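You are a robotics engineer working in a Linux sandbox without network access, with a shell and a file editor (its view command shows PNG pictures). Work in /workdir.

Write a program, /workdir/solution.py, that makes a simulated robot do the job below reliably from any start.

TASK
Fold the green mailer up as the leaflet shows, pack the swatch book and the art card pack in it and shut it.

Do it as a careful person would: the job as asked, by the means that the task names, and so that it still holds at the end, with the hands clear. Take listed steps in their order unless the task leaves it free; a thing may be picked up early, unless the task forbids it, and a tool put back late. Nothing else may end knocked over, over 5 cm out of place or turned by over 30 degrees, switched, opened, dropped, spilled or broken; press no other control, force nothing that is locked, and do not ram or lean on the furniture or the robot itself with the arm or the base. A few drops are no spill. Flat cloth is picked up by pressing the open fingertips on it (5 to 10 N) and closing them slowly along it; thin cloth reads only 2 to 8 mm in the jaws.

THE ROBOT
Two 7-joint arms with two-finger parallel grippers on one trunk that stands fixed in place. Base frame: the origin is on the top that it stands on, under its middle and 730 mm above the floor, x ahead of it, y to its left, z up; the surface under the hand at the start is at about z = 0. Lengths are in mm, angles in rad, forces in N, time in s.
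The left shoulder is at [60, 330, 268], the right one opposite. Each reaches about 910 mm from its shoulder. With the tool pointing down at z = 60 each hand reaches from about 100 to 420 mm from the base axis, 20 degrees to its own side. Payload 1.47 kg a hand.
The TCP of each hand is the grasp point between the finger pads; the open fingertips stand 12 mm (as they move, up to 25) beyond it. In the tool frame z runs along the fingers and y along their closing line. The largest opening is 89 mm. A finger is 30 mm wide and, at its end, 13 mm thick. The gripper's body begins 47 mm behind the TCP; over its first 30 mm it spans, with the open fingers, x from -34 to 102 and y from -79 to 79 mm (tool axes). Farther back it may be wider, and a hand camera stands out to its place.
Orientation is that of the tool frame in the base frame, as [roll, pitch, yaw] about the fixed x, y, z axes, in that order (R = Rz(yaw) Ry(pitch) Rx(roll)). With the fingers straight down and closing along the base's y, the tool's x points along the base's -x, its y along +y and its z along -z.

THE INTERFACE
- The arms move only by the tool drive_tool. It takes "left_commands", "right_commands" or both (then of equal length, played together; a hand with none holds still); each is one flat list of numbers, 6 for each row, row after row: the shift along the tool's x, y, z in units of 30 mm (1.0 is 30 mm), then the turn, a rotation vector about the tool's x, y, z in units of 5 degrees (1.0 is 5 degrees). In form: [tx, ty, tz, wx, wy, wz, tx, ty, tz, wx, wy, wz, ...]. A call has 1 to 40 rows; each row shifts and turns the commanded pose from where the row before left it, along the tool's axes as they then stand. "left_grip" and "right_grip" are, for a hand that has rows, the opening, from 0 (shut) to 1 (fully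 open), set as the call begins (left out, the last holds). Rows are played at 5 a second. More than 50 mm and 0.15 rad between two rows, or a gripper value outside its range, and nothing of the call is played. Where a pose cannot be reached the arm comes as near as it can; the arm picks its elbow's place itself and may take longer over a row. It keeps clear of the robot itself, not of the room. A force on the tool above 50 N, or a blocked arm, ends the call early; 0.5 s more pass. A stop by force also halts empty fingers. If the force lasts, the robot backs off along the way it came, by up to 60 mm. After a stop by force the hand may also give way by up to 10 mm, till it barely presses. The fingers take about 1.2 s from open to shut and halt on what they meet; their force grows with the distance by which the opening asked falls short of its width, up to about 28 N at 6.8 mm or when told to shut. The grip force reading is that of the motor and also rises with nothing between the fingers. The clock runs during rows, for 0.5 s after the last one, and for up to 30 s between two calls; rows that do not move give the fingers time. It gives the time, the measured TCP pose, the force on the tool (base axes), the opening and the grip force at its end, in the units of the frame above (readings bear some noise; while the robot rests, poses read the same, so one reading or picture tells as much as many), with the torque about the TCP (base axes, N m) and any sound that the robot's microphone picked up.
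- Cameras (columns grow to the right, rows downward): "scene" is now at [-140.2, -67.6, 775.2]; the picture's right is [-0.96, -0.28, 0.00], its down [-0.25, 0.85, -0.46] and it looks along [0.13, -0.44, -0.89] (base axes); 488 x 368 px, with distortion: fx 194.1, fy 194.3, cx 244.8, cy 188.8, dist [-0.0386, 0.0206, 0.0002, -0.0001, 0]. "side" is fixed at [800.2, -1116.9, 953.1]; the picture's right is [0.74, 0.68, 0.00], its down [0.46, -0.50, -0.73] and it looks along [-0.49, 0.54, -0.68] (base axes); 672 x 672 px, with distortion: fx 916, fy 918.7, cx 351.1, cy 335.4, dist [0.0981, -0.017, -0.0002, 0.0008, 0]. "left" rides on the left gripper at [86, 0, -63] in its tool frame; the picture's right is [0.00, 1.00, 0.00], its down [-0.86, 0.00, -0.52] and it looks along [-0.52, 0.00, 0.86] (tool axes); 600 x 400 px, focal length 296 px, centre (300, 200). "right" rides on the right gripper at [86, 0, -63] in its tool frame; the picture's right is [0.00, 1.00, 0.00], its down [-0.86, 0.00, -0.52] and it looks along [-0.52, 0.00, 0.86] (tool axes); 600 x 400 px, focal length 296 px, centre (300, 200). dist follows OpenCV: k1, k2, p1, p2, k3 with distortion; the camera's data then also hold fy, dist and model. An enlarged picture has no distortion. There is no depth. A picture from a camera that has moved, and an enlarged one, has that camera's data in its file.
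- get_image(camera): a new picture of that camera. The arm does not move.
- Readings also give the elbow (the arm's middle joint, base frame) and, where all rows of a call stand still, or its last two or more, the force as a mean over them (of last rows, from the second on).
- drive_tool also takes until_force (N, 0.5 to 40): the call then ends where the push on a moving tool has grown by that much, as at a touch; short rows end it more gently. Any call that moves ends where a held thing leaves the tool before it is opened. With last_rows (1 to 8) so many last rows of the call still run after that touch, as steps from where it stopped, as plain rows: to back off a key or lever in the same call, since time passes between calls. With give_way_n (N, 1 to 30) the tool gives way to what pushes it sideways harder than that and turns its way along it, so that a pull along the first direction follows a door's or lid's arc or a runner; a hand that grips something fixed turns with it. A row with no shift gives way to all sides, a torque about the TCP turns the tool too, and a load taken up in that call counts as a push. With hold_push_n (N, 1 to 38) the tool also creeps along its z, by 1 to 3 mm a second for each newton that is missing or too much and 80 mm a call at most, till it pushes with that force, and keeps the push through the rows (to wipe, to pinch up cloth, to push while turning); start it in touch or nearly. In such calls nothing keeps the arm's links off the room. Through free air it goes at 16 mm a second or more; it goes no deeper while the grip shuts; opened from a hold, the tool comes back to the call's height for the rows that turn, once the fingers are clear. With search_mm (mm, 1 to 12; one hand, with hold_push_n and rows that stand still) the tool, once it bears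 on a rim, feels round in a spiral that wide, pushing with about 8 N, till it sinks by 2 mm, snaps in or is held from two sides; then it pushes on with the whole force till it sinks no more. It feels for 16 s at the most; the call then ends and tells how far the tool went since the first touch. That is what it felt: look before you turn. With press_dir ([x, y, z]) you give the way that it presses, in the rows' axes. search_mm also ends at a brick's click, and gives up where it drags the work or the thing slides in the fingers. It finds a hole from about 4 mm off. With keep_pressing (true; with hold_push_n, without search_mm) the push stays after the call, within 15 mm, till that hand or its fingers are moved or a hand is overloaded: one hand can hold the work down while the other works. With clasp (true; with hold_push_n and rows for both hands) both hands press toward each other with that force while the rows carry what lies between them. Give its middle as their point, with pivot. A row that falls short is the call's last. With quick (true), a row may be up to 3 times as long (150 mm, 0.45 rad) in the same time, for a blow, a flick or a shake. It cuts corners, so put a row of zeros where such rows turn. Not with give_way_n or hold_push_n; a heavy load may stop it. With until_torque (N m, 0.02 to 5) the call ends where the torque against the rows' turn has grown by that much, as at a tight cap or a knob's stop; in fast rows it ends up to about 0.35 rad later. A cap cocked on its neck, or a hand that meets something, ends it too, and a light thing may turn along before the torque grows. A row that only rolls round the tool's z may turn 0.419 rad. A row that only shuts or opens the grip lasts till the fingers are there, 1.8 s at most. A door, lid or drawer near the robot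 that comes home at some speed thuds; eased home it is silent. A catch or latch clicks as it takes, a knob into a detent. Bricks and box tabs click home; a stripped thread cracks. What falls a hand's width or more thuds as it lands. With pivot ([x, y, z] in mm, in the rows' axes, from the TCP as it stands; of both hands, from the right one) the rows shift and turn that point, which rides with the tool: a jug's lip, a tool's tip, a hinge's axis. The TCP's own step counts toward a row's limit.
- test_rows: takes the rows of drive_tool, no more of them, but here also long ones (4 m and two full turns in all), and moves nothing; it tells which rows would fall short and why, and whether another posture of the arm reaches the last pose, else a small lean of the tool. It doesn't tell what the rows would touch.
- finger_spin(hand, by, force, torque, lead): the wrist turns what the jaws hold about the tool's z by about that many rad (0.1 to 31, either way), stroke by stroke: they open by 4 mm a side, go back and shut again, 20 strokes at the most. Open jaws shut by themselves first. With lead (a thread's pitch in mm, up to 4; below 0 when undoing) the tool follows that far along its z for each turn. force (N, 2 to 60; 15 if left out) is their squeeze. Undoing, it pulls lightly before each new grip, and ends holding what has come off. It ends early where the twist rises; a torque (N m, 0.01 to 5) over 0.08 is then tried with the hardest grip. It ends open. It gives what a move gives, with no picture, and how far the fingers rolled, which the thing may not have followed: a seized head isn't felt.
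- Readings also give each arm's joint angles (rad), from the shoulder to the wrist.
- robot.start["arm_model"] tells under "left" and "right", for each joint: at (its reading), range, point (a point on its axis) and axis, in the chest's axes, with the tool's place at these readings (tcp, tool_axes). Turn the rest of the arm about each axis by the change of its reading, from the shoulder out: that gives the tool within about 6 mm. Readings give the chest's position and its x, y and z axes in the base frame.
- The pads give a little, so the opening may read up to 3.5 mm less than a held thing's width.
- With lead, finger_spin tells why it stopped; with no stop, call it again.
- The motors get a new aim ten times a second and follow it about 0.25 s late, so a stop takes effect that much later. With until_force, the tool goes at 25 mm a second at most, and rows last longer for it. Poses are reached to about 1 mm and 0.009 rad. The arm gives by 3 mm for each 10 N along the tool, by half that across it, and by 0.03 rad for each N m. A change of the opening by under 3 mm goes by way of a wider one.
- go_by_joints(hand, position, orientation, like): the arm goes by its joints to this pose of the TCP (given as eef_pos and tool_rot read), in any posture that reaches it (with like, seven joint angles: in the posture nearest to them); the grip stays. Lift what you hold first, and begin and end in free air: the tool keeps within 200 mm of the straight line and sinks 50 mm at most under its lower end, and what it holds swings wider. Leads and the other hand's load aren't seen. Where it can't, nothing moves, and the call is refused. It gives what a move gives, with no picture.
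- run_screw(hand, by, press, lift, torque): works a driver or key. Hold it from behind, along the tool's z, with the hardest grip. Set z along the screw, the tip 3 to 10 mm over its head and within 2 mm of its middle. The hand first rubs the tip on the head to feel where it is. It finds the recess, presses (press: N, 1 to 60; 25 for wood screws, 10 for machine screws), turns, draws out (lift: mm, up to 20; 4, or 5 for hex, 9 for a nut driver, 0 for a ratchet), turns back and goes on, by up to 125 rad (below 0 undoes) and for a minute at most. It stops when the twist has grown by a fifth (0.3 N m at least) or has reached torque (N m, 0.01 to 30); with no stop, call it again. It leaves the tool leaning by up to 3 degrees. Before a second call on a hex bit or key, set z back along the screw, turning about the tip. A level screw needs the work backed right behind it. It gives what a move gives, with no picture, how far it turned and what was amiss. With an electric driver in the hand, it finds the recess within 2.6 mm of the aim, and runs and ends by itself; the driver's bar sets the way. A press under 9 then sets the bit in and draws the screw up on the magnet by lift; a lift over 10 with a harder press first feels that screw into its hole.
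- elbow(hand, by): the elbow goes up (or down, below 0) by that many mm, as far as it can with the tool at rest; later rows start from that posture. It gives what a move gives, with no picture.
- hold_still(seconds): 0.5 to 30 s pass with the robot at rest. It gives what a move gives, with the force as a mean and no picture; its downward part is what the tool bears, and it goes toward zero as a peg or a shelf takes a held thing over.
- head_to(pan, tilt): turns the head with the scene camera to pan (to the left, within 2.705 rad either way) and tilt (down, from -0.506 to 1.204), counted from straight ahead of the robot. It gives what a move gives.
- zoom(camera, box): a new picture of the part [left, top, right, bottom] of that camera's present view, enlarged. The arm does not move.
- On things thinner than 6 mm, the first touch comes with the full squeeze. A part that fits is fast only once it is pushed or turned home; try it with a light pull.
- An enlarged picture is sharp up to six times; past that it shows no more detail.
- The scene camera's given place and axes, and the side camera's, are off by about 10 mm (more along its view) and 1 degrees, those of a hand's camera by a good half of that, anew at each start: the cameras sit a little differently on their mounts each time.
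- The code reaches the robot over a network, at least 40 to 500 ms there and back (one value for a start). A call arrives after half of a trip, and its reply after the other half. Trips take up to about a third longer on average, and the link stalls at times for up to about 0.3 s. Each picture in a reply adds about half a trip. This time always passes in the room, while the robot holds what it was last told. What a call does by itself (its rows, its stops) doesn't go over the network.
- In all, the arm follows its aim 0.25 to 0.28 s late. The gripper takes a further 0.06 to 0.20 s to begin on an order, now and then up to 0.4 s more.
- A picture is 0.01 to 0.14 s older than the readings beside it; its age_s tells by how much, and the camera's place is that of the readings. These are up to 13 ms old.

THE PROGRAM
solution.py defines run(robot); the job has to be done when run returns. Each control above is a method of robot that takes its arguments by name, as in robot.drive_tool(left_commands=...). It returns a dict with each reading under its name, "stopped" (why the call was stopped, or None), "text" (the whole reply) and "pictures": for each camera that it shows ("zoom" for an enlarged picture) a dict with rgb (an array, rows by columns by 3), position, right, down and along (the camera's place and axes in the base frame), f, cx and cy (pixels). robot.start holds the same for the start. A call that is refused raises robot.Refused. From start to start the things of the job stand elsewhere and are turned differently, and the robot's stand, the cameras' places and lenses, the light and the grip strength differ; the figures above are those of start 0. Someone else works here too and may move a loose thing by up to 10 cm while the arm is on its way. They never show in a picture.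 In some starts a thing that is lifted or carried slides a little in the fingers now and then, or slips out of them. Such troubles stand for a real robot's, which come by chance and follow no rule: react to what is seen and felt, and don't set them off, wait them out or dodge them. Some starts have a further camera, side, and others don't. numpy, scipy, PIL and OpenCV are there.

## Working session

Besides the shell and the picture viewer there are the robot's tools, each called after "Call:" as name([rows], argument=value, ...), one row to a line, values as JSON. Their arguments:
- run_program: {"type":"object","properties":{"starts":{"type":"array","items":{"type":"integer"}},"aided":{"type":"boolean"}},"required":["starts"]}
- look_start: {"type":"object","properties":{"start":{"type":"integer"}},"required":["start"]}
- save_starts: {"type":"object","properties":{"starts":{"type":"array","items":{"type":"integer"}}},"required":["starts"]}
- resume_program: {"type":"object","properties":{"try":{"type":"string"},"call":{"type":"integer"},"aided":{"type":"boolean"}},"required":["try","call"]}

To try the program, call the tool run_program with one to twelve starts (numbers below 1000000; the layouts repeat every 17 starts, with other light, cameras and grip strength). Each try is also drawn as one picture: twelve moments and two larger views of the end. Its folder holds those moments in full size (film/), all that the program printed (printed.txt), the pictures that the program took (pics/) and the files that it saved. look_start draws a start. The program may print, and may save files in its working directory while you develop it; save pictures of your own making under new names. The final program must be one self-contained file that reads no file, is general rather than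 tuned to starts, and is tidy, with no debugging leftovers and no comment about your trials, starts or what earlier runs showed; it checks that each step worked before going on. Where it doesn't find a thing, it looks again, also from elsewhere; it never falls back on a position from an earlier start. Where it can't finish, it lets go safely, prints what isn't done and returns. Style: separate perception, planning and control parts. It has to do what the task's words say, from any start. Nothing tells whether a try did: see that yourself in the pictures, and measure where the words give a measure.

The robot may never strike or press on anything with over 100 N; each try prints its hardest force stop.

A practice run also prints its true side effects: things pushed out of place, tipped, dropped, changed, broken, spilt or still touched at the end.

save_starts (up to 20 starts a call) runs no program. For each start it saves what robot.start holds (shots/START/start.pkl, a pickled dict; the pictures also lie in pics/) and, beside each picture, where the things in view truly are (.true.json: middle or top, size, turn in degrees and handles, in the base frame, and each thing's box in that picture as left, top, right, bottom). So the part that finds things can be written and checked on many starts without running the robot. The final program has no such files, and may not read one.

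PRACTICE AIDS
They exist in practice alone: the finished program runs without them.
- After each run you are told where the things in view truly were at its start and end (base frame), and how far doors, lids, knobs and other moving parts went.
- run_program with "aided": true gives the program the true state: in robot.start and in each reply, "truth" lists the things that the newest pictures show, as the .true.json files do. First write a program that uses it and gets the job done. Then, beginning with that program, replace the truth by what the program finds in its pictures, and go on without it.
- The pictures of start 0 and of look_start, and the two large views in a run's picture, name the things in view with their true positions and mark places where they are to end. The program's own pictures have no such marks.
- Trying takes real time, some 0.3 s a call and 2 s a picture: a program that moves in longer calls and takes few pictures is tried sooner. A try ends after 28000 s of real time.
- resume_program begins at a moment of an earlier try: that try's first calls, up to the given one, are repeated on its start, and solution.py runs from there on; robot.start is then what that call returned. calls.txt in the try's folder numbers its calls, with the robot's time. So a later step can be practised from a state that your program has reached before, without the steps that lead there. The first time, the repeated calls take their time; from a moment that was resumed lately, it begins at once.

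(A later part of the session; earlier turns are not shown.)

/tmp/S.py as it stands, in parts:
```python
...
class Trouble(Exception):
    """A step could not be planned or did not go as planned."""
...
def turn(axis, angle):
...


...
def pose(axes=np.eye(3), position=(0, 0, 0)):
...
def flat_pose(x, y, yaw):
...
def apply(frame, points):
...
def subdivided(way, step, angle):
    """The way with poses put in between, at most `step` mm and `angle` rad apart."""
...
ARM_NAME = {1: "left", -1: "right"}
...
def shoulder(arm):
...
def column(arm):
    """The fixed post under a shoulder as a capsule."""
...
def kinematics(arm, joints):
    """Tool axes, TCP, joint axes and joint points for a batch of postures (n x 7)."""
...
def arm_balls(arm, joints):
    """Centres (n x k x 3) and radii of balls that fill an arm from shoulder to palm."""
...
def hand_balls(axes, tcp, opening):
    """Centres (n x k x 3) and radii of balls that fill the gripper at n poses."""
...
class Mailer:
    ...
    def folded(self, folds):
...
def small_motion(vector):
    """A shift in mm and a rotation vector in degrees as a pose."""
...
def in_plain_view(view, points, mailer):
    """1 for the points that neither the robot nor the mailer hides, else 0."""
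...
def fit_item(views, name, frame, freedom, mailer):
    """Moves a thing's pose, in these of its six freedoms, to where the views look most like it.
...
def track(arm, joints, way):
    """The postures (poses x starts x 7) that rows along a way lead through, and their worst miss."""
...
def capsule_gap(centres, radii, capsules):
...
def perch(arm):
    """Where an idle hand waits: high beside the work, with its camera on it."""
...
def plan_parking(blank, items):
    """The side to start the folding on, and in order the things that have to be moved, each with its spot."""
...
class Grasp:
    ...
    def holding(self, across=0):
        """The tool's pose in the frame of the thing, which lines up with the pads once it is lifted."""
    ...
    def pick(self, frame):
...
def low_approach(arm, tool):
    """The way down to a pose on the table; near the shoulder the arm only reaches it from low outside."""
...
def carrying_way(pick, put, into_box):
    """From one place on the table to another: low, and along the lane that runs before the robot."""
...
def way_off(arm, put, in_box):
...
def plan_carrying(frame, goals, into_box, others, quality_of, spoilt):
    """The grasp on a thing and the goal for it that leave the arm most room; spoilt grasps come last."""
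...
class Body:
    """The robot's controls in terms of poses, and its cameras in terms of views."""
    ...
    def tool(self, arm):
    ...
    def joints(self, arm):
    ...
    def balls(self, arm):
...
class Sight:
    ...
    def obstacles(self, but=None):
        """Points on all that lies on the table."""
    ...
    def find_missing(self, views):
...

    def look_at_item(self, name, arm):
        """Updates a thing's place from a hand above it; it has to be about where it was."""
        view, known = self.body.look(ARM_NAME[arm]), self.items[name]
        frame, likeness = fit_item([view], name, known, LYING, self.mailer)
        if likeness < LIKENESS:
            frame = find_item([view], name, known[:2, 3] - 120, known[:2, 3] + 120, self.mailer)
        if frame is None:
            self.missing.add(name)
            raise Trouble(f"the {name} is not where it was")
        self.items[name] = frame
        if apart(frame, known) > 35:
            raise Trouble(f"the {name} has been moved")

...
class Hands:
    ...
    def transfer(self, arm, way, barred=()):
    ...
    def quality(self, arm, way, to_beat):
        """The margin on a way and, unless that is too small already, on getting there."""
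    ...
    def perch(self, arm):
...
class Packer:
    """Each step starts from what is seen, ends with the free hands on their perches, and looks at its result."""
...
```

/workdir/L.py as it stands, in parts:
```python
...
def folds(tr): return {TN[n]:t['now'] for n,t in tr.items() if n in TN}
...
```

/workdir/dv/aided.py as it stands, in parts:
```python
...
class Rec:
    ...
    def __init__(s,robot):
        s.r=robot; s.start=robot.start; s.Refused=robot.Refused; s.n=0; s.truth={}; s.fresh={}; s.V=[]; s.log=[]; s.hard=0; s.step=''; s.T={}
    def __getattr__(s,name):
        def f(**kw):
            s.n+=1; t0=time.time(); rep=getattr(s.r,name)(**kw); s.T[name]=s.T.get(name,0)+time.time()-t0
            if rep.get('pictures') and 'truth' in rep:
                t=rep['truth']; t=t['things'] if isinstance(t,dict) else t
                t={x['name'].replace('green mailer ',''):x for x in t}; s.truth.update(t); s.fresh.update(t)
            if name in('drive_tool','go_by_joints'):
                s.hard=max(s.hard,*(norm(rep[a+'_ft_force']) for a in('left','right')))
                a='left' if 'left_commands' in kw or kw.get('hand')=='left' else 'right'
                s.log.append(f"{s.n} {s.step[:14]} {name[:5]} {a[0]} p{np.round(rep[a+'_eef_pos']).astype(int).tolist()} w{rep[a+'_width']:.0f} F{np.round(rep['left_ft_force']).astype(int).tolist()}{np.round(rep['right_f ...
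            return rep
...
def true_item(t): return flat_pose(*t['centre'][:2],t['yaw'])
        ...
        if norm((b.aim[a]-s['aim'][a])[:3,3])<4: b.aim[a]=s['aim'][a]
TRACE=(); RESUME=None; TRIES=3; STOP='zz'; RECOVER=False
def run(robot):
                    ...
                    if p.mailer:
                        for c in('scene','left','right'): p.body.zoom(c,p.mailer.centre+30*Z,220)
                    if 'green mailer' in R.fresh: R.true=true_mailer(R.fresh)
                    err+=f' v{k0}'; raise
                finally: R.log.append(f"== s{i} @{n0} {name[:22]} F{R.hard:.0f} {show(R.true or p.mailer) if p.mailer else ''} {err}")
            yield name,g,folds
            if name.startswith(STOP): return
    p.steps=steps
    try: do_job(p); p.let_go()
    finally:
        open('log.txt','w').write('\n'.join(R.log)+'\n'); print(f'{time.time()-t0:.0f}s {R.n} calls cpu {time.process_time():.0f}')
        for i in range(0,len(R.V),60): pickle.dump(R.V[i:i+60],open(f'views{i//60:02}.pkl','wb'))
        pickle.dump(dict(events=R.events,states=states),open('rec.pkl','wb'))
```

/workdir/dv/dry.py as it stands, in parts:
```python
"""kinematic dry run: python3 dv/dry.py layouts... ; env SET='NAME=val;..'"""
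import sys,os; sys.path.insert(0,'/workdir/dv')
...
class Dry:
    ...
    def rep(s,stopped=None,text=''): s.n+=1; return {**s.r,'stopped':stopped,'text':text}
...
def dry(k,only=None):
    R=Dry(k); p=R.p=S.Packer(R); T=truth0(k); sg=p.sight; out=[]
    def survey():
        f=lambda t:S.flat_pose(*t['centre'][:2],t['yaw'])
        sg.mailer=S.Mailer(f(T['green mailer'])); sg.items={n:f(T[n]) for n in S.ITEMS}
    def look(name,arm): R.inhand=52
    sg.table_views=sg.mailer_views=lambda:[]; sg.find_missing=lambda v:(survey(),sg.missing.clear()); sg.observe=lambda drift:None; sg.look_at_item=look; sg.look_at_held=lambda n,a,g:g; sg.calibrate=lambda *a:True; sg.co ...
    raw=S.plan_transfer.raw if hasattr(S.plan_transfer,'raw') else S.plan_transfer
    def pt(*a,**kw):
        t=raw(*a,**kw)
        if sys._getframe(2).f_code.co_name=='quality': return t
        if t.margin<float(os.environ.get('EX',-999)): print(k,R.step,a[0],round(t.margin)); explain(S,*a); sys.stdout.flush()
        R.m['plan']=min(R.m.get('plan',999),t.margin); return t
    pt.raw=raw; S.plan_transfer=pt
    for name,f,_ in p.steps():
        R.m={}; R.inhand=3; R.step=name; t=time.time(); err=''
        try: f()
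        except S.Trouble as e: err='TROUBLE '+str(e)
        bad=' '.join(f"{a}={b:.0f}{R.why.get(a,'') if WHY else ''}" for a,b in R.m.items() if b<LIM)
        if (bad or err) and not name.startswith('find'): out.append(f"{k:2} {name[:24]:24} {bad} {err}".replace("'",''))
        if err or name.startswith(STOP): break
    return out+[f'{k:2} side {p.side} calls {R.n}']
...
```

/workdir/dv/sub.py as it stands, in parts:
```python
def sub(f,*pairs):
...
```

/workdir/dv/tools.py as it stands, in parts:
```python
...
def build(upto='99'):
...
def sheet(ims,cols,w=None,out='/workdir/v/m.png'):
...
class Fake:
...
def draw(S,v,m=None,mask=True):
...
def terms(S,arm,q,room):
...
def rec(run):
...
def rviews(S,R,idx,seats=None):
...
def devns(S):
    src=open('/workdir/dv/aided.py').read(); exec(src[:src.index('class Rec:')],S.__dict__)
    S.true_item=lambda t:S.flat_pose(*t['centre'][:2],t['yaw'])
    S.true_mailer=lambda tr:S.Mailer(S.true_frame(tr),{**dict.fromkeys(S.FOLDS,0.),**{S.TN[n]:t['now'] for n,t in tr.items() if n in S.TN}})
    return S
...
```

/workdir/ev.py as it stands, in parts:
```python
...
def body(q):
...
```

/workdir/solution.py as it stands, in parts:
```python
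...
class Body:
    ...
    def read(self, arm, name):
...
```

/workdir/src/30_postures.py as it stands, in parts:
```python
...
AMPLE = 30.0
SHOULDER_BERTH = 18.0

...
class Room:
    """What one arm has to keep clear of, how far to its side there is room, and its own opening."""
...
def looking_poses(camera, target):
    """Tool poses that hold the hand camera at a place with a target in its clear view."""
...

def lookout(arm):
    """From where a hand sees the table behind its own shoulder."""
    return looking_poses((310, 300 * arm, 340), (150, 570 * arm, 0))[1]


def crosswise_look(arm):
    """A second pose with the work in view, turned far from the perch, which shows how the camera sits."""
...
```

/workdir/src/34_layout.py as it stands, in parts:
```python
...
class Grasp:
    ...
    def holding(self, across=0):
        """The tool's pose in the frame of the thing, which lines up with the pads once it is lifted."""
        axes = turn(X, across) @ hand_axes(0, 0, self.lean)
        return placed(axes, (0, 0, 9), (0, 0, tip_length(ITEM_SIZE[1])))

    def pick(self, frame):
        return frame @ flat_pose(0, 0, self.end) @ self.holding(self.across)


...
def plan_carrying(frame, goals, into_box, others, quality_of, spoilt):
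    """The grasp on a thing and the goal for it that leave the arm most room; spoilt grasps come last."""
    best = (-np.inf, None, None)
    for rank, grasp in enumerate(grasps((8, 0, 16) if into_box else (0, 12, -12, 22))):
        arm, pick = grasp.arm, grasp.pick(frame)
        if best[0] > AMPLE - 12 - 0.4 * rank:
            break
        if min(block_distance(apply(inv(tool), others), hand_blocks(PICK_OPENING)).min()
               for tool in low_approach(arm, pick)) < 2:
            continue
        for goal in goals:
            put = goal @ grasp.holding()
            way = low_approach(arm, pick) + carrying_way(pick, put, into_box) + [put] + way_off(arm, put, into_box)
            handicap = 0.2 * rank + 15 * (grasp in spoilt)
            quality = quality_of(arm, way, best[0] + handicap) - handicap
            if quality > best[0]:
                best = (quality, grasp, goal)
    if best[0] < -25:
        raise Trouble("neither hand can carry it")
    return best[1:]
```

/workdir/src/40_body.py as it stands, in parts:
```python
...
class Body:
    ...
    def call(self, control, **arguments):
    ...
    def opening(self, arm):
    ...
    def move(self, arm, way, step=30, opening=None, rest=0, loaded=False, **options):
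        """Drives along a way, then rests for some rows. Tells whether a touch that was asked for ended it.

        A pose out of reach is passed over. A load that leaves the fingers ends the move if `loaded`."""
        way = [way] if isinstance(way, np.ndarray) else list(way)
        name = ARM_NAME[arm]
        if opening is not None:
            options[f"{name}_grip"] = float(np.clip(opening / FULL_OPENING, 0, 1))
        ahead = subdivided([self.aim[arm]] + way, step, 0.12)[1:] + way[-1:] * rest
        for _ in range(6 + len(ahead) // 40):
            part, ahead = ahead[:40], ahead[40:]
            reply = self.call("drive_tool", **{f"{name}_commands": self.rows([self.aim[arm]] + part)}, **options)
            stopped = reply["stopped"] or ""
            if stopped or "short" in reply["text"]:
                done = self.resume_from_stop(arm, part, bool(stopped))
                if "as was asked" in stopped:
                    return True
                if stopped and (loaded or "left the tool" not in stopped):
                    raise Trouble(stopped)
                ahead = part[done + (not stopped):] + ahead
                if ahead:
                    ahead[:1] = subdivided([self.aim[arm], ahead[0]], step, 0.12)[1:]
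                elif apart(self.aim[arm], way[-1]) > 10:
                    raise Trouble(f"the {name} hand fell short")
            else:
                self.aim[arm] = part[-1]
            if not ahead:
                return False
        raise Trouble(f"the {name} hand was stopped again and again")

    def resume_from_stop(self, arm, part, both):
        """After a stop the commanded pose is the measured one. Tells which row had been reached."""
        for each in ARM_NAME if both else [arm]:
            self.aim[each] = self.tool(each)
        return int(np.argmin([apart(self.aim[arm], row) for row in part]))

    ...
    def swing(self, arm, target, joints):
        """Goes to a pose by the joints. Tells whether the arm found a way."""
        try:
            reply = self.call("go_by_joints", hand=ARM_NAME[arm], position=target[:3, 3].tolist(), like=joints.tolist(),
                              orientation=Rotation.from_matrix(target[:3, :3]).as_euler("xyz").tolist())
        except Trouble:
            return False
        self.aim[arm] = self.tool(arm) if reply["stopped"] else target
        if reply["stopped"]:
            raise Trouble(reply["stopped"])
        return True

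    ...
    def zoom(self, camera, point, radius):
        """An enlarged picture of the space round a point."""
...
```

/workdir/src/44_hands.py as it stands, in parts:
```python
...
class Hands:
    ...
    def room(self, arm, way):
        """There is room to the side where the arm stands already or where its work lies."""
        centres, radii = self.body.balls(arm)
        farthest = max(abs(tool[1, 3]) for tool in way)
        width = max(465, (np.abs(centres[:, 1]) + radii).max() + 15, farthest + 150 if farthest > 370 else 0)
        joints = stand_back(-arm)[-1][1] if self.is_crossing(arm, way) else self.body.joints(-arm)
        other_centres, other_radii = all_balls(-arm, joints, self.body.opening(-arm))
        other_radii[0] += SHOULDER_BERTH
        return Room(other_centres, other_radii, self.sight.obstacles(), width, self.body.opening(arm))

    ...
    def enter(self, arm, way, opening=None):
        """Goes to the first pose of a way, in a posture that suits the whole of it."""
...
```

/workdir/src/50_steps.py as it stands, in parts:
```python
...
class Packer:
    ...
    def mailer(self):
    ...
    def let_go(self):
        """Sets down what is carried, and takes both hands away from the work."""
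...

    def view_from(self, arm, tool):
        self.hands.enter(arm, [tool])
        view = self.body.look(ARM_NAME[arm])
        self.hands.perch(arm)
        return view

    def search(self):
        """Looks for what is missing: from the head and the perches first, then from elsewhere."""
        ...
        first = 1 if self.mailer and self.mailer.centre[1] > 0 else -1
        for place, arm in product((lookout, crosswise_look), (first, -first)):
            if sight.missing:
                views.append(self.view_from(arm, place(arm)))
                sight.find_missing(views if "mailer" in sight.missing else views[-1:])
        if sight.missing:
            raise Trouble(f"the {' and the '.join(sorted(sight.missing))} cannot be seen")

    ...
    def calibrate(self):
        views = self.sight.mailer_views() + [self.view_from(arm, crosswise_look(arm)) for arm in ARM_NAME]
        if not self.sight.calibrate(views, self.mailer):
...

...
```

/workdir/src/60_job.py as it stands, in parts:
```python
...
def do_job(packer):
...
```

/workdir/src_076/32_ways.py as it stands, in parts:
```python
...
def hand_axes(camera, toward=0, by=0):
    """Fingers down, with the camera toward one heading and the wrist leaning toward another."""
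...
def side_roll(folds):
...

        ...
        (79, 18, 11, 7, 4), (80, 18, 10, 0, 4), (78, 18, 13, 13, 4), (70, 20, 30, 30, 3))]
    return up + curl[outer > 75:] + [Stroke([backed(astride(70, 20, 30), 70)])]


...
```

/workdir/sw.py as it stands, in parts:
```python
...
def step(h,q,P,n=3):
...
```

View /workdir/runs/079_start0/film.png

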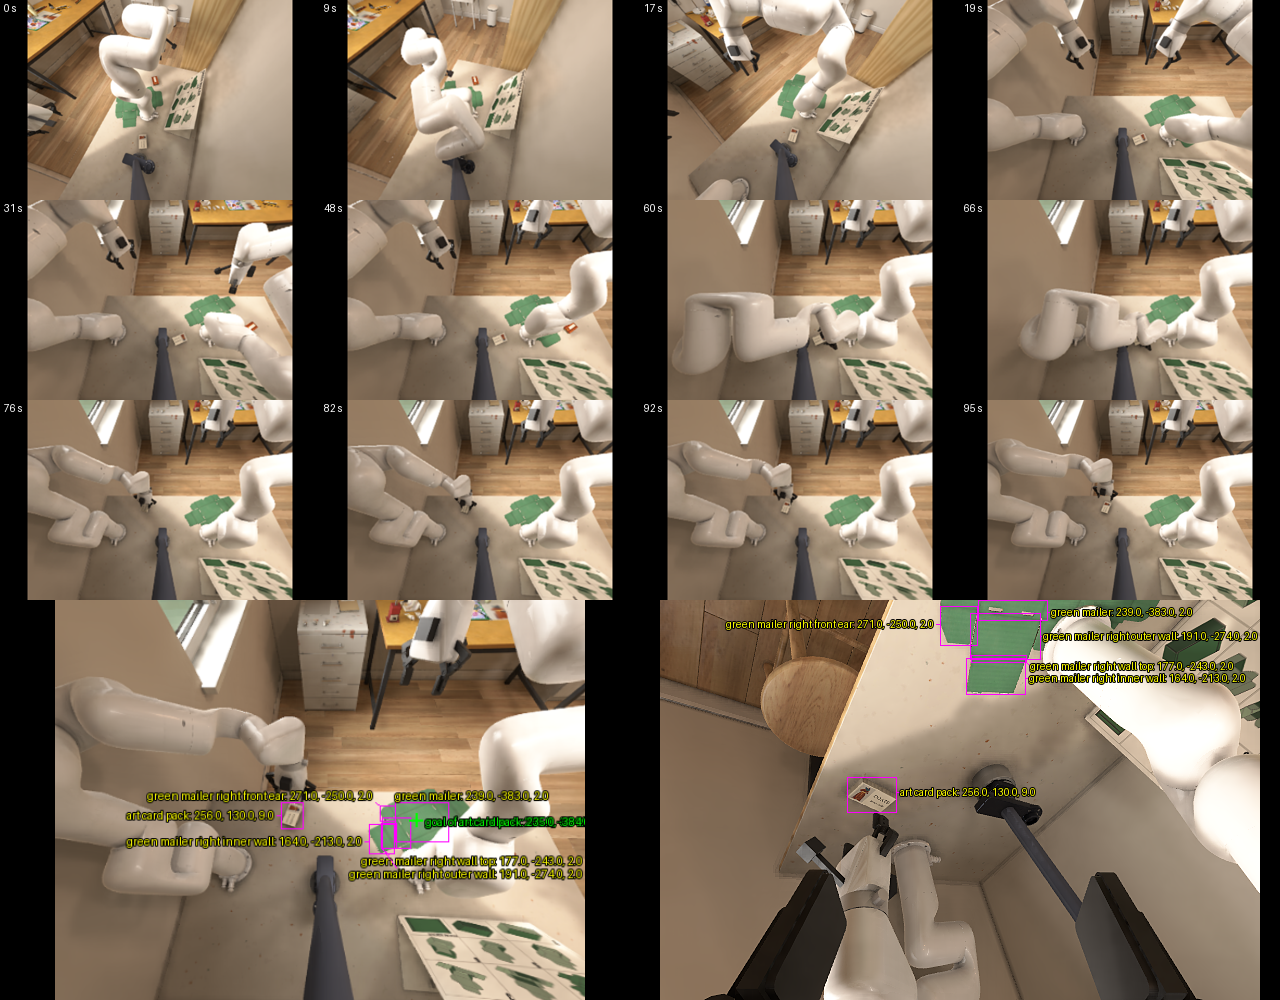

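```bash
cd /workdir; export OMP_NUM_THREADS=1 OPENBLAS_NUM_THREADS=1; sed -n 18,30p runs/079_start0/calls.txt | cut -c1-260; cat > /tmp/a.py <<'EOF'
import sys,os; sys.path.insert(0,'/workdir/dv')
from tools import *
import numpy as np
S=devns(build('59'))
R=rec('079_start0')
for v in R['V'][6:13]:
    r=v['reading']; print(v['call'],v['camera'],r['left_eef_pos'],np.array(r['left_tool_rot']),np.array(r['left_joint angles']),r['left_elbow'])
R2=rec('079_start15'); e=R2['events']
V=rviews(S,R2,e[1]['views'][:1]+[3,5]+e[2]['views'])
for v in V:
    f=S.true_item(e[2]['truth']['swatch book']); print(v.camera,S.in_plain_view(v,S.apply(f,S.PRINT_GRID),None).mean(),[round(S.fit_item([v],'swatch book',g,S.LYING,None)[1],2) for g in(f,f@S.flat_pose(0,0,180))])
R3=rec('079_start5'); E=R3['events'][7]; W=rviews(S,R3,R3['events'][6]['views']+E['views']+R3['events'][11]['views']+R3['events'][12]['views'])
sheet([draw(S,v) for v in V[:1]+V[2:3]+W],3,520)
EOF
python3 /tmp/a.py; grep -n "" runs/079_start15/log.txt | head -8 | cut -c1-150
```

```text
18 47.9 s go_by_joints
19 50.2 s go_by_joints
20 54.9 s go_by_joints
21 57.3 s drive_tool
22 60.1 s drive_tool
23 60.2 s get_image
24 61.7 s drive_tool
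25 63.2 s drive_tool
26 63.4 s get_image
27 65.8 s drive_tool
28 68.6 s drive_tool
29 75.7 s drive_tool
30 75.9 s zoom
13 left [358.9, 187.5, 380.4] [3.14 0.35 0.93] [ 0.09 -0.4   0.09  2.    0.35  1.69  1.11] [-6.0, 331.8, 557.7]
14 right [358.9, 187.5, 380.4] [3.14 0.35 0.93] [ 0.09 -0.4   0.09  2.    0.35  1.69  1.11] [-6.0, 331.8, 557.7]
16 right [358.9, 187.4, 380.4] [3.14 0.35 0.93] [ 0.09 -0.4   0.09  2.    0.35  1.69  1.11] [-6.0, 331.8, 557.7]
23 left [17.5, -124.1, 140.2] [ 3.14  0.21 -1.19] [ 2.68  0.45 -1.17  2.    0.52  1.22  0.07] [-47.8, 220.5, 522.2]
26 left [17.4, -122.7, 59.3] [-3.14  0.21 -1.19] [ 2.38  0.48 -0.8   2.08  0.51  0.99  0.07] [-35.5, 185.3, 510.6]
30 scene [257.6, 129.8, 59.7] [-3.13  0.2  -0.3 ] [ 1.72 -0.29 -1.03  2.74 -0.26  0.76  0.63] [114.4, 383.4, 555.1]
31 left [257.6, 129.8, 59.7] [-3.13  0.2  -0.3 ] [ 1.72 -0.29 -1.03  2.74 -0.26  0.76  0.63] [114.4, 383.4, 555.1]
scene 0.0 [0.0, 0.0]
scene 0.0 [0.0, 0.0]
scene 0.0 [0.0, 0.0]
left 0.94144887 [np.float64(0.77), np.float64(0.47)]
1:1 find the maile go_by r p[358, -188, 380] w89 F[0, -1, 0][-2, 0, 1]  
2:2 find the maile drive l p[226, 394, 380] w89 F[0, 0, -1][0, -1, 0]  
3:3 find the maile go_by l p[359, 188, 380] w89 F[-1, 0, 0][1, 0, -1]  
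4:-- e0 calibrate  -0.1,-1.0,0.1   0s
5:-- e1 find_missing  swa none art -0.3,-1.6,0.4  9s
6:15 find the maile go_by l p[257, 389, 311] w89 F[0, -1, 0][0, 0, 0]  
7:17 find the maile go_by l p[359, 188, 381] w89 F[0, 0, 0][0, -1, 0]  
8:-- e2 find_missing  swa none art -0.3,-1.6,0.4  3s
```

View /workdir/v/m.png

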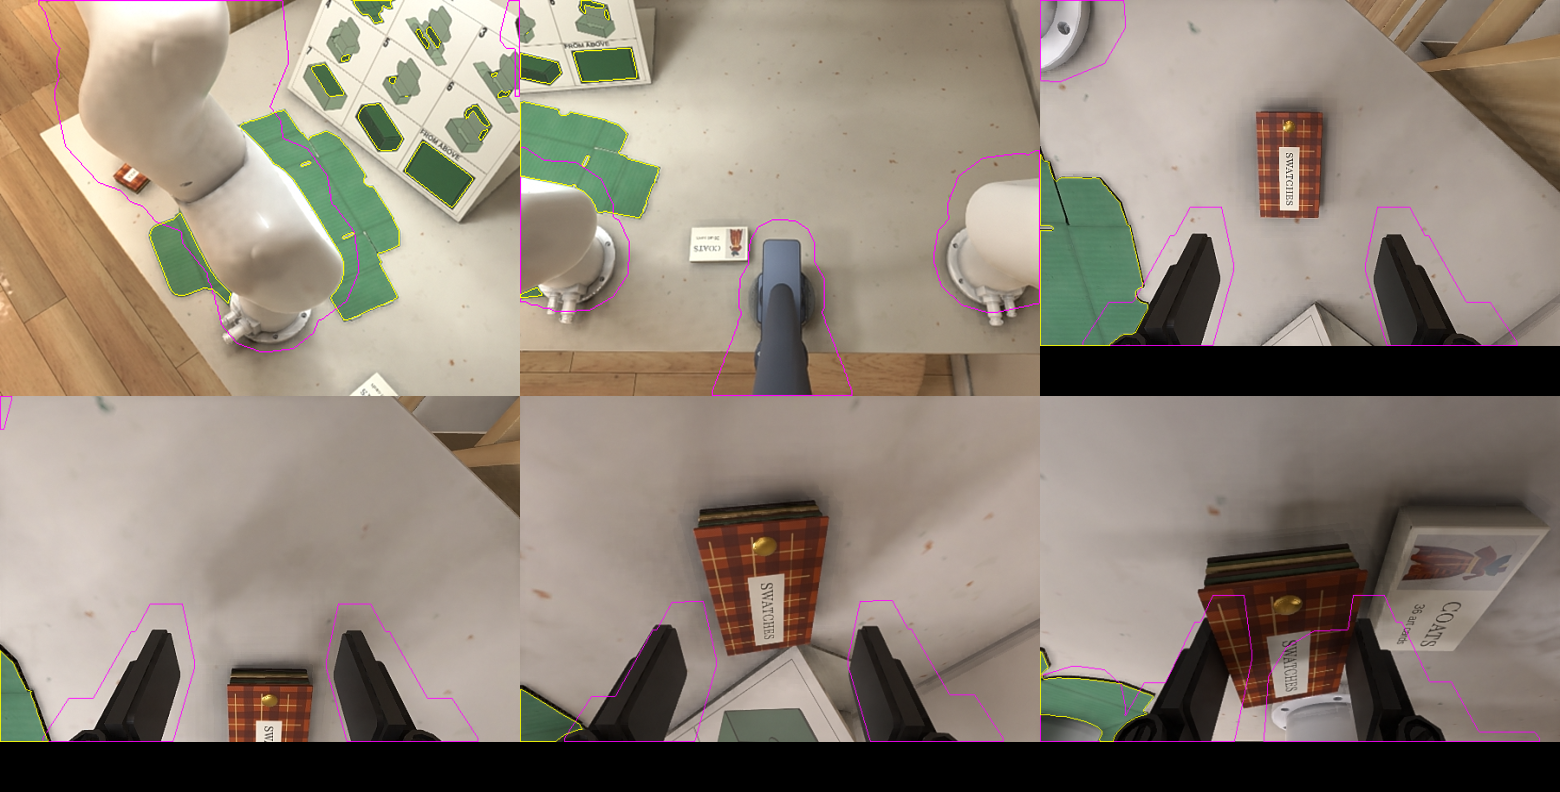

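```bash
cd /workdir; export OMP_NUM_THREADS=1 OPENBLAS_NUM_THREADS=1; grep -h "out of reach" runs/079_*/log.txt | sed 's/.*row [0-9]*: //' | cut -c1-50 | sed 's/;.*//' | sort | uniq -c; cat > /tmp/a.py <<'EOF'
import sys,os; sys.path.insert(0,'/workdir/dv')
from tools import *
import numpy as np
S=devns(build('59'))
R=rec('079_start0'); st=pickle.loads(R['states'][1])[2]
r=R['V'][8]['reading']; p=S.Packer(Fake(r)); 
p.body.reading={**r,'right_joint angles':R['V'][7]['reading']['right_joint angles']}
for a in(1,-1): p.body.aim[a]=S.perch(a)
sg=p.sight; sg.mailer=S.Mailer(*st['m']); sg.items=st['extra']['items']
side,moves=S.plan_parking(sg.mailer,sg.items); name,spot=moves[0]; print(side,[(n,s[:3,3]) for n,s in moves])
def q(arm,way,b):
    x=p.hands.quality(arm,way,b); return x
g,goal=S.plan_carrying(sg.items[name],[spot,spot@S.flat_pose(0,0,180)],False,sg.obstacles(name),q,[])
put=goal@g.holding(); pick=g.pick(sg.items[name]); way=S.low_approach(1,pick)+S.carrying_way(pick,put,False)+[put]+S.way_off(1,put,False)
t=p.hands.transfer(1,way); print(g,t.margin,t.joints,[w[:3,3].round() for w in t.entry])
room=p.hands.room(1,way)
Q,miss=S.track(1,t.joints[None],t.entry+way); T=terms(S,1,Q[:,0],room); P=S.kinematics(1,Q[:,0])
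for k in range(0,len(Q),3): print(P[1][k].round(),Q[k,0],P[3][k,3].round(),{a:round(v[k]) for a,v in T.items() if v[k]<25})
q0=np.array(R['V'][10]['reading']['left_joint angles']); Q,miss=S.track(1,q0[None],way[2:]);T=terms(S,1,Q[:,0],room); P=S.kinematics(1,Q[:,0]); print()
for k in range(0,len(Q),3): print(P[1][k].round(),Q[k,0],P[3][k,3].round(),{a:round(v[k]) for a,v in T.items() if v[k]<25})
q1=np.array(R['V'][11]['reading']['left_joint angles']); c,rr=S.arm_balls(1,q1[None]); print((c[0,:,1]+rr).round(),c[0,(c[0,:,1]+rr).argmax()])
R2=rec('079_start15'); e=R2['events']; V=rviews(S,R2,e[2]['views'])
sheet([draw(S,v,mask=False) for v in V],1,600)
EOF
python3 /tmp/a.py
```

```text
      1 the arm would meet the other arm
      1 the arm would meet the robot's body
1 [('art card pack', array([255., 290.,   0.]))]
Grasp(arm=1, end=180, lean=12, across=0) 15.272177501504975 [ 0.49 -0.37  0.57  2.46  0.17  1.21 -0.26] [array([205.,  52., 182.]), array([  18., -126.,  156.]), array([  18., -126.,  141.])]
[205.  52. 182.] [ 0.49 -0.37  0.57  2.46  0.17  1.21 -0.26] [-10. 335. 557.] {}
[135. -15. 172.] [ 0.55 -0.22  0.76  2.35  0.18  1.17 -0.  ] [ 18. 313. 562.] {}
[ 65. -81. 162.] [0.6  0.06 0.93 2.17 0.03 1.14 0.34] [ 76. 268. 559.] {}
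[  18. -126.  141.] [ 0.76  0.33  0.94  2.02 -0.18  1.12  0.59] [121. 215. 536.] {}
[  18. -126.   93.] [ 0.8   0.42  0.88  2.07 -0.27  1.01  0.64] [135. 193. 521.] {}
[  18. -126.   31.] [ 0.88  0.56  0.78  2.09 -0.39  0.88  0.71] [150. 163. 497.] {}
[  86. -126.   61.] [ 0.73  0.47  0.79  2.09 -0.3   0.93  0.64] [159. 192. 512.] {}
[ 187. -126.   61.] [ 0.61  0.49  0.71  2.01 -0.28  0.96  0.59] [183. 202. 507.] {}
[255. -91.  61.] [ 0.48  0.45  0.66  2.06 -0.23  0.93  0.58] [191. 225. 514.] {}
[257.  13.  61.] [ 0.26  0.15  0.71  2.42 -0.    0.8   0.47] [130. 276. 552.] {}
[258. 117.  61.] [ 0.15 -0.16  0.64  2.7   0.27  0.77  0.24] [ 50. 300. 564.] {}
[259. 221.  61.] [ 0.04 -0.38  0.46  2.9   0.33  0.81  0.08] [ -7. 310. 557.] {}
[260. 290.  31.] [-0.12 -0.32  0.35  3.    0.24  0.67 -0.01] [ 17. 307. 562.] {'q4': 19}
[317. 279.  69.] [-0.17 -0.26  0.36  2.78  0.17  0.82  0.04] [ 37. 307. 564.] {}
[317. 279. 141.] [-0.16 -0.46  0.32  2.69  0.19  1.1   0.02] [-21. 300. 553.] {}

[  18. -126.   61.] [ 2.38  0.48 -0.8   2.07  0.51  1.    0.07] [-35. 187. 511.] {'mast': -11}
[  52. -126.   61.] [ 2.33  0.49 -0.83  2.07  0.52  1.    0.05] [-28. 181. 510.] {'mast': 10}
[ 153. -126.   61.] [ 2.14  0.55 -0.88  2.03  0.57  1.04 -0.01] [ -4. 156. 501.] {}
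[ 255. -126.   61.] [ 1.91  0.66 -0.89  1.89  0.63  1.12 -0.05] [ 30. 122. 479.] {}
[256. -22.  61.] [ 2.09  0.42 -1.1   2.28  0.57  0.95  0.03] [ 30. 184. 526.] {}
[258.  76.  67.] [ 2.73  0.23 -1.85  2.61  0.45  0.82  0.12] [ 31. 262. 556.] {'stand': 24}
[258. 186.  61.] [ 2.82  0.46 -2.16  2.83  0.6   0.89 -0.07] [-24. 256. 544.] {'stand': 20}
[260. 290.  61.] [ 2.67  0.56 -2.39  2.96  0.53  0.91 -0.22] [-35. 242. 536.] {}
[288. 284.  65.] [ 2.58  0.46 -2.33  2.86  0.47  0.88 -0.19] [ -2. 246. 547.] {}
[317. 279. 117.] [ 2.55  0.51 -2.37  2.71  0.42  1.08 -0.17] [-12. 238. 542.] {}
[395. 412. 425. 434. 446. 420. 397. 425. 454. 484. 451. 419. 387. 344. 303. 294. 293. 291. 273. 252. 230. 201. 179. 159. 164. 166. 169. 171.] [157.54 433.55 538.68]
```

View /workdir/v/m.png

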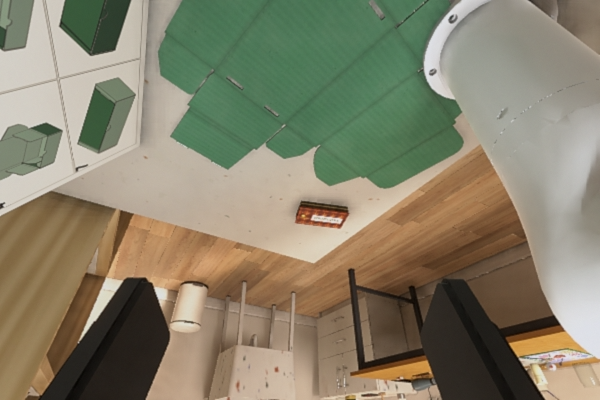

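```bash
cd /workdir; export OMP_NUM_THREADS=1 OPENBLAS_NUM_THREADS=1; cat > /tmp/a.py <<'EOF'
import sys,os; sys.path.insert(0,'/workdir/dv')
from tools import *
import numpy as np
S=devns(build('59'))
R=rec('079_start0'); r=R['V'][9]['reading']; b=S.Body(Fake(r)); T=b.tool(1); oc,orr=b.balls(-1); print(b.joints(-1),oc[:3],orr[:3])
for P in((25,-122,158),(18,-126,156),(18,-124,140),(17,-122,105),(17,-122,93)):
  for op in (89,72):
    c,rr=S.hand_balls(T[None,:3,:3],np.array([P],float),op); G=np.linalg.norm(c[0][:,None]-oc,axis=2)-rr[:,None]-orr; print(P,op,G.min().round(),np.unravel_index(G.argmin(),G.shape),S.capsule_gap(c,rr,[S.column(-1)]),S.capsule_gap(c,rr,S.MAST))
EOF
python3 /tmp/a.py; for k in 1 4 7 11 13; do grep -E "^(--|==)" runs/079_start$k/log.txt | grep -v confirm | awk -v k=$k '/^==/ || /[a-z][0-9-]+[+-][0-9]/ || /swa|art/ || /s0\.[0-7]/' | sed 's/look_at_//;s/observe/ob/;s/  */ /g' | cut -c3-95 | tr '\n' '|'; echo; echo; done
```

```text
[ 1.27  0.15 -1.28  1.3   0.29  2.2   1.11] [[ -11.72 -308.07  268.  ]
 [  27.07 -309.44  332.22]
 [  65.87 -310.81  396.44]] [54. 58. 58.]
(25, -122, 158) 89 48.0 (np.int64(3), np.int64(0)) [21.79] [71.05]
(25, -122, 158) 72 48.0 (np.int64(3), np.int64(0)) [21.79] [71.05]
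(18, -126, 156) 89 42.0 (np.int64(3), np.int64(0)) [17.82] [71.68]
(18, -126, 156) 72 42.0 (np.int64(3), np.int64(0)) [17.82] [71.68]
(18, -124, 140) 89 51.0 (np.int64(3), np.int64(0)) [19.82] [68.32]
(18, -124, 140) 72 51.0 (np.int64(3), np.int64(0)) [19.82] [68.32]
(17, -122, 105) 89 74.0 (np.int64(2), np.int64(0)) [21.85] [60.04]
(17, -122, 105) 72 74.0 (np.int64(2), np.int64(0)) [21.85] [60.23]
(17, -122, 93) 89 80.0 (np.int64(2), np.int64(0)) [21.85] [57.5]
(17, -122, 93) 72 80.0 (np.int64(2), np.int64(0)) [21.85] [58.35]
 e1 find_missing swa none art -2.5,-0.4,0.4 20s| e2 find_missing swa 3.0,-1.2,-0.1 art -2.5,-0.4,0.4 4s| s0 @0 find the mailer and th F2 (318,-295,88) | e3 item art 2.4,2.7,0.5 2s| e4 item art 2.4,2.1,0.4 2s| e5 held art 3.4,0.5,0.2 2s| e6 item art 3.3,1.2,0.6 2s| s1 @18 put the things aside F1 (318,-295,88) | s2 @36 bring the blank before F8 (218,-5,101) | s3 @131 check the cameras on t F2 (218,-5,101) | s4 @140 raise the front wall F31 (216,-4,102) fr71 | s5 @166 crease the back wall F18 (265,-119,90) fr44 ba30 | s6 @194 stand the long walls u F33 (259,-120,91) li5 fr70 ba84 ber-18 | s7 @229 fold the left ears in F7 (225,25,52) fr88 ba72 fel90 ber-16 li4 bel79 | s8 @253 raise the left side fl F7 (216,-29,75) fr88 ba72 ber-14 fel89 li4 bel79 ol41 | s9 @267 roll the left side in F0 (216,-29,75) fr88 ba72 ber-14 fel89 li4 bel79 ol41 |

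 e1 find_missing swa none art -0.1,-1.2,0.2 10s| e2 find_missing swa -3.2,-0.0,-0.2 art -0.1,-1.2,0.2 4s| s0 @0 find the mailer and th F1 (75,-149,-166) | e3 item art -3.7,-0.1,0.5 3s| e4 item art -4.9,-0.3,-0.4 2s| s1 @17 put the things aside F1 (75,-149,-166) TROUBLE stopped in row 20 (right hand): the he| e6 find_missing swa -3.2,-0.0,-0.2 art -0.5,-1.4,-0.4 1s| e7 item art -4.1,1.2,-0.5 2s| e8 item art -5.6,1.3,-0.7 2s| e9 held art -4.1,-0.4,-0.0 2s| e10 item art -3.2,3.0,0.0 2s| s2 @48 put the things aside F1 (75,-149,-166) | s3 @66 bring the blank before F9 (214,-2,112) | s4 @312 check the cameras on t F1 (214,-2,112) | s5 @321 raise the front wall F33 (210,-4,114) fr70 | s6 @348 crease the back wall F19 (263,-121,90) fr43 ba30 | s7 @376 stand the long walls u F32 (254,-123,92) fr70 ba84 ber-18 | s8 @410 fold the left ears in F6 (224,25,52) fr88 ba74 fel90 ber-16 bel79 | s9 @434 raise the left side fl F3 (216,-27,75) fr88 ba74 fel90 ber-14 bel79 ol37 | s10 @448 roll the left side in F0 (216,-27,75) fr88 ba74 fel90 ber-14 bel79 ol37 |

 e1 find_missing swa none art 0.3,-0.7,-0.0 22s| e2 find_missing swa 1.7,-2.6,0.3 art 0.3,-0.7,-0.0 6s| s0 @0 find the mailer and th F2 (214,-49,119) | e3 item art -5.5,-1.5,0.0 2s| e4 item art -7.6,-2.0,0.0 2s| e5 held art -9.1,0.4,0.1 2s| e6 item art -6.0,-1.4,0.6 1s| s1 @17 put the things aside F2 (214,-49,119) | s2 @36 bring the blank before F7 (219,-9,110) | s3 @76 check the cameras on t F1 (219,-9,110) | s4 @86 raise the front wall F33 (217,-9,111) fr71 | s5 @112 crease the back wall F20 (264,-122,90) fr44 ba30 | s6 @141 stand the long walls u F31 (262,-122,90) fr70 ba82 ber-14 | e22 ob s0.77 0.2,0.8,0.0 4s| s7 @176 fold the left ears in F9 (225,23,52) fr88 ba68 fel87 ber-12 bel76 | s8 @200 raise the left side fl F3 (213,-27,75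) fr87 ba68 fel87 ber-10 bel76 ol40 | s9 @214 roll the left side in F0 (213,-27,75) fr87 ba68 fel87 ber-10 bel76 ol40 |

 e1 find_missing swa none art 4.4,0.3,-0.4 6s| e2 find_missing swa 5.2,-2.4,-1.0 art 4.4,0.3,-0.4 1s| s0 @0 find the mailer and th F1 (182,-136,67) | e3 item art -0.4,-1.8,0.0 2s| e4 item art -0.5,-1.3,0.5 3s| e5 held art 2.5,0.3,-0.2 3s| e6 item art 0.5,-3.1,0.0 2s| s1 @17 put the things aside F3 (182,-136,67) | s2 @35 bring the blank before F8 (227,4,82) | s3 @80 check the cameras on t F1 (227,4,82) | s4 @89 raise the front wall F33 (218,0,81) fr70 | s5 @129 crease the back wall F20 (263,-120,90) fr43 ba30 | s6 @157 stand the long walls u F35 (258,-121,91) fr69 ba82 ber-16 | s7 @193 fold the left ears in F10 (226,26,52) fr88 ba72 ber-14 fel89 bel77 | e26 ob s0.71 -0.4,-1.0,0.1 6s| e27 ob s0.76 -0.4,-1.0,-0.0 3s| s8 @218 raise the left side fl F4 (213,-26,75) fr88 ba72 ber-13 fel89 bel78 ol38 | s9 @232 roll the left side in F0 (213,-26,75) fr88 ba72 ber-13 fel89 bel78 ol38 |

 e1 find_missing swa none art -0.8,-3.5,-0.5 18s| e2 find_missing swa -1.7,4.8,-0.7 art -0.8,-3.5,-0.5 2s| s0 @0 find the mailer and th F1 (199,-258,102) | e3 item art -2.3,-3.2,-0.4 3s| e4 item art -2.7,-3.1,-0.5 3s| e5 held art -1.3,0.3,-0.2 2s| e6 item art -2.8,-3.4,-0.5 2s| s1 @16 put the things aside F1 (199,-258,102) | s2 @34 bring the blank before F9 (221,-2,99) | s3 @116 check the cameras on t F1 (221,-2,99) | s4 @125 raise the front wall F33 (217,-2,101) fr70 | s5 @151 crease the back wall F21 (264,-119,90) fr44 ba31 | s6 @180 stand the long walls u F32 (261,-120,90) li4 fr71 ba86 ber-22 | e27 ob s0.89 1.1,-1.0,-0.2 fel89+4 6s| s7 @214 fold the left ears in F6 (225,24,52) fr88 ba74 fel89 ber-19 li3 bel81 | s8 @238 raise the left side fl F2 (212,-28,75) fr88 ba75 ber-18 fel89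 li3 bel81 ol39 | s9 @252 roll the left side in F0 (212,-28,75) fr88 ba75 ber-18 fel89 li3 bel81 ol39 |
```

```bash
cd /workdir; export OMP_NUM_THREADS=1 OPENBLAS_NUM_THREADS=1; python3 - <<'EOF'
import sys; sys.path.insert(0,'dv')
from sub import sub
sub('src/32_ways.py',("curl[outer > 75:]","curl[1 if outer > 75 else 0:]"))
sub('src/34_layout.py',
("""        axes = turn(X, across) @ hand_axes(0, 0, self.lean)
""","""        axes = turn(Z, self.end) @ turn(X, across) @ hand_axes(0, 0, self.lean)
"""),
("return frame @ flat_pose(0, 0, self.end) @ self.holding(self.across)","return frame @ self.holding(self.across)"),
("        for goal in goals:\n            put = goal","        for goal in (goal @ flat_pose(0, 0, grasp.end) for goal in goals):\n            put = goal"),
('''    """The grasp on a thing and the goal for it that leave the arm most room; spoilt grasps come last."""''',
 '''    """The grasp on a thing and the goal for it that leave the arm most room; spoilt grasps come last.

    The x axis of a goal is where the hand's camera is to point; either end of the thing may be there."""'''))
sub('src/44_hands.py',
("""        other_radii[0] += SHOULDER_BERTH
        return Room(other_centres, other_radii, self.sight.obstacles(), width, self.body.opening(arm))""",
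"""        other_centres, other_radii = np.vstack([shoulder(-arm), other_centres]), np.append(0, other_radii)
        other_radii[:2] = SHOULDER_BERTH
        return Room(other_centres, other_radii, self.sight.obstacles(), width, self.body.opening(arm))"""))
sub('src/30_postures.py',("SHOULDER_BERTH = 18.0","SHOULDER_BERTH = 72.0"),
('''def lookout(arm):
    """From where a hand sees the table behind its own shoulder."""
    return looking_poses((310, 300 * arm, 340), (150, 570 * arm, 0))[1]
''','''def lookouts(arm):
    """Poses from which a hand sees what the shoulder, the mast or the lid hides from the head, with those places."""
    return [(looking_poses((310, 300 * arm, 340), (150, 570 * arm, 0))[1], (130, 610 * arm, 0)),
            (looking_poses((310, 150 * arm, 380), (120, 60 * arm, 0))[1], (110, 90 * arm, 0))]
'''))
sub('src/40_body.py',
("""        ahead = subdivided([self.aim[arm]] + way, step, 0.12)[1:] + way[-1:] * rest
""","""        ahead = subdivided([self.aim[arm]] + way, step, 0.12)[1:] + way[-1:] * rest
        whole, first_joints, hindered = [self.aim[arm]] + way, self.joints(arm), False
"""),
("""                    raise Trouble(stopped)
                ahead = part""","""                    self.give_up(arm, stopped)
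                hindered = not stopped or hindered
                ahead = part"""),
("""            if not ahead:
                return False
""","""            if not ahead:
                if hindered and np.abs(track(arm, first_joints[None], whole)[0][-1] - self.joints(arm)).max() > 0.8:
                    self.raise_elbow(arm)
                return False
"""),
("""    def resume_from_stop(""",'''    def raise_elbow(self, arm):
        """Brings the elbow back up from where the arm has swung it to get round something."""
        with suppress(Trouble):
            self.call("elbow", hand=ARM_NAME[arm], by=200)

    def give_up(self, arm, stopped):
        if "arm on something" in stopped:
            self.raise_elbow(arm)
        raise Trouble(stopped.split(";")[0])

    def resume_from_stop('''),
("""            raise Trouble(reply["stopped"])""","""            self.give_up(arm, reply["stopped"])"""))
sub('src/50_steps.py',
('''    def view_from(self, arm, tool):
        self.hands.enter(arm, [tool])
        view = self.body.look(ARM_NAME[arm])
        self.hands.perch(arm)
        return view
''','''    def views_from(self, arm, tool, places=()):
        """Enlarged pictures of some places and a whole one, taken with the hand at a pose."""
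        self.hands.enter(arm, [tool])
        whole = self.body.look(ARM_NAME[arm])
        views = [self.body.zoom(ARM_NAME[arm], np.array(place, float), 170) for place in places] + [whole]
        self.hands.perch(arm)
        return views
'''),
("""        for place, arm in product((lookout, crosswise_look), (first, -first)):
            if sight.missing:
                views.append(self.view_from(arm, place(arm)))
                sight.find_missing(views if "mailer" in sight.missing else views[-1:])
""","""        for k, arm in product((0, 1), (first, -first)):
            if sight.missing:
                tool, place = lookouts(arm)[k]
                views = self.views_from(arm, tool, [place]) + (views if "mailer" in sight.missing else [])
                sight.find_missing(views)
"""),
("[self.view_from(arm, crosswise_look(arm)) for arm in ARM_NAME]","[self.views_from(arm, crosswise_look(arm))[0] for arm in ARM_NAME]"))
sub('dv/aided.py',
("            s.n+=1; t0=time.time(); rep=getattr(s.r,name)(**kw);","            s.n+=1; t0=time.time(); old=s.last; rep=getattr(s.r,name)(**kw); s.last=rep if 'left_eef_pos' in rep else old;"),
("s.r=robot; s.start=robot.start;","s.r=robot; s.last=s.start=robot.start;"),
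("            if name in('drive_tool','go_by_joints'):","            if name in('drive_tool','go_by_joints','elbow'):"),
("""                s.log.append(f"{s.n} {s.step[:14]}""","""                arm=1 if a=='left' else -1; q=np.array(rep[a+'_joint angles']); c,r=arm_balls(arm,q[None]); wide=(abs(c[0,:,1])+r).max(); note=f'WIDE{wide:.0f}' if wide>458 and abs(rep[a+'_eef_pos'][1])<370 else ''
                if name=='drive_tool' and not rep['stopped']:
                    q0=np.array(old[a+'_joint angles'])[None]; ax,tc=kinematics(arm,q0)[:2]; way=[pose(ax[0],tc[0])]
                    for row in np.reshape(kw[a+'_commands'],(-1,6)): way.append(way[-1]@small_motion(row*[30,30,30,5,5,5]))
                    dev=abs(track(arm,q0,way)[0][-1][0]-q).max()
                    if dev>.3: note+=f' DEV{dev:.1f}'
                if note: note+=str(q.round(1).tolist())
                s.log.append(f"{s.n} {note} {s.step[:14]}"""),
("""    try: do_job(p); p.let_go()
""","""    try: do_job(p); p.let_go()
    except Exception:
        import traceback; open('crash.txt','w').write(traceback.format_exc()); print('CRASH',traceback.format_exc().splitlines()[-1][:100])
"""),
("""TRACE=(); RESUME""","""_print=print
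def print(*a): _print(*[str(x)[:130] for x in a])
TRACE=(); RESUME"""))
sub('dv/dry.py',("        sg.mailer=S.Mailer(f(T['green mailer']));","        sg.mailer=S.Mailer(f(T['green mailer']),dict.fromkeys(S.FOLDS,np.float64(0)));"),
("sg.observe=lambda drift:None;","sg.observe=lambda drift:sg.mailer.folds.update({n:np.float64(a) for n,a in sg.mailer.folds.items()});"))
EOF
cat > /tmp/a.py <<'EOF'
import sys,os; sys.path.insert(0,'/workdir/dv')
from tools import *
import numpy as np
S=devns(build('59'))
R=rec('079_start0'); st=pickle.loads(R['states'][1])[2]; r=R['V'][6]['reading']; p=S.Packer(Fake(r)); p.sight.mailer=S.Mailer(S.flat_pose(235,0,90)).folded({'back':90,'front':90})
for arm in(1,-1):
    for t,pl in S.lookouts(arm)+[(S.crosswise_look(arm),0)]: print(arm,t[:3,3].round(),p.hands.transfer(arm,[t]).margin)
EOF
python3 /tmp/a.py; time python3 dv/dry.py 0 3 | cut -c1-170
```

```text
1 [258. 388. 311.] 27.7423196449017
1 [226. 110. 328.] 28.605632462324884
1 [300. 150. 265.] 26.4767078173996
-1 [ 258. -388.  311.] 27.50870062234653
-1 [ 226. -110.  328.] 28.530961912236524
-1 [ 300. -150.  265.] 26.4437078173996
 0 put the things aside     leaf=1l[317,279,69] 
 0 bring the blank before t leaf=-4l[340,-147,24] wide=-169r[293,-552,130] 
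 0 raise the front wall     leaf=-0l[351,39,28] wide=-1r[190,-45,140] 
 0 crease the back wall     leaf=-1r[338,-177,48] mast=-8l[187,-18,69] wide=4r[253,-177,153] 
 0 stand the long walls up  plan=-12 leaf=-16l[387,-98,51] arm=-6l[7,-112,192]mast[ 0.5 -0.1 1.2 2.2 0.1 1. -1.5] wide=2l[193,50,197] 
 0 fold the left ears in    plan=-17 leaf=-13l[362,60,45] 
 0 fold the right ears in   leaf=-10r[360,-63,47] 
 0 pack the swatch book     wide=-305r[104,-648,155] 
 0 side 1 calls 379
 3 put the things aside     plan=-9 mast=-7l[93,-54,93] 
 3 raise the front wall     leaf=2l[348,48,28] 
 3 crease the back wall     leaf=-1r[338,-177,48] mast=-8l[187,-18,69] wide=5r[253,-177,153] 
 3 stand the long walls up  plan=-12 leaf=-16l[387,-98,51] arm=-6l[7,-112,192]mast[ 0.5 -0.1 1.2 2.2 0.1 1. -1.5] wide=2l[193,50,197] 
 3 fold the left ears in    plan=-17 leaf=-13l[362,60,45] 
 3 fold the right ears in   leaf=-10r[360,-63,47] 
 3 pack the swatch book     wide=-274r[250,-615,156] 
 3 side 1 calls 326
real	1m57.720s
user	3m17.757s
sys	0m19.871s
```

```bash
cd /workdir; sh mk dv/aided.py; python3 -c "import ast;ast.parse(open('/workdir/solution.py').read())"
```

```text
(no output)
```

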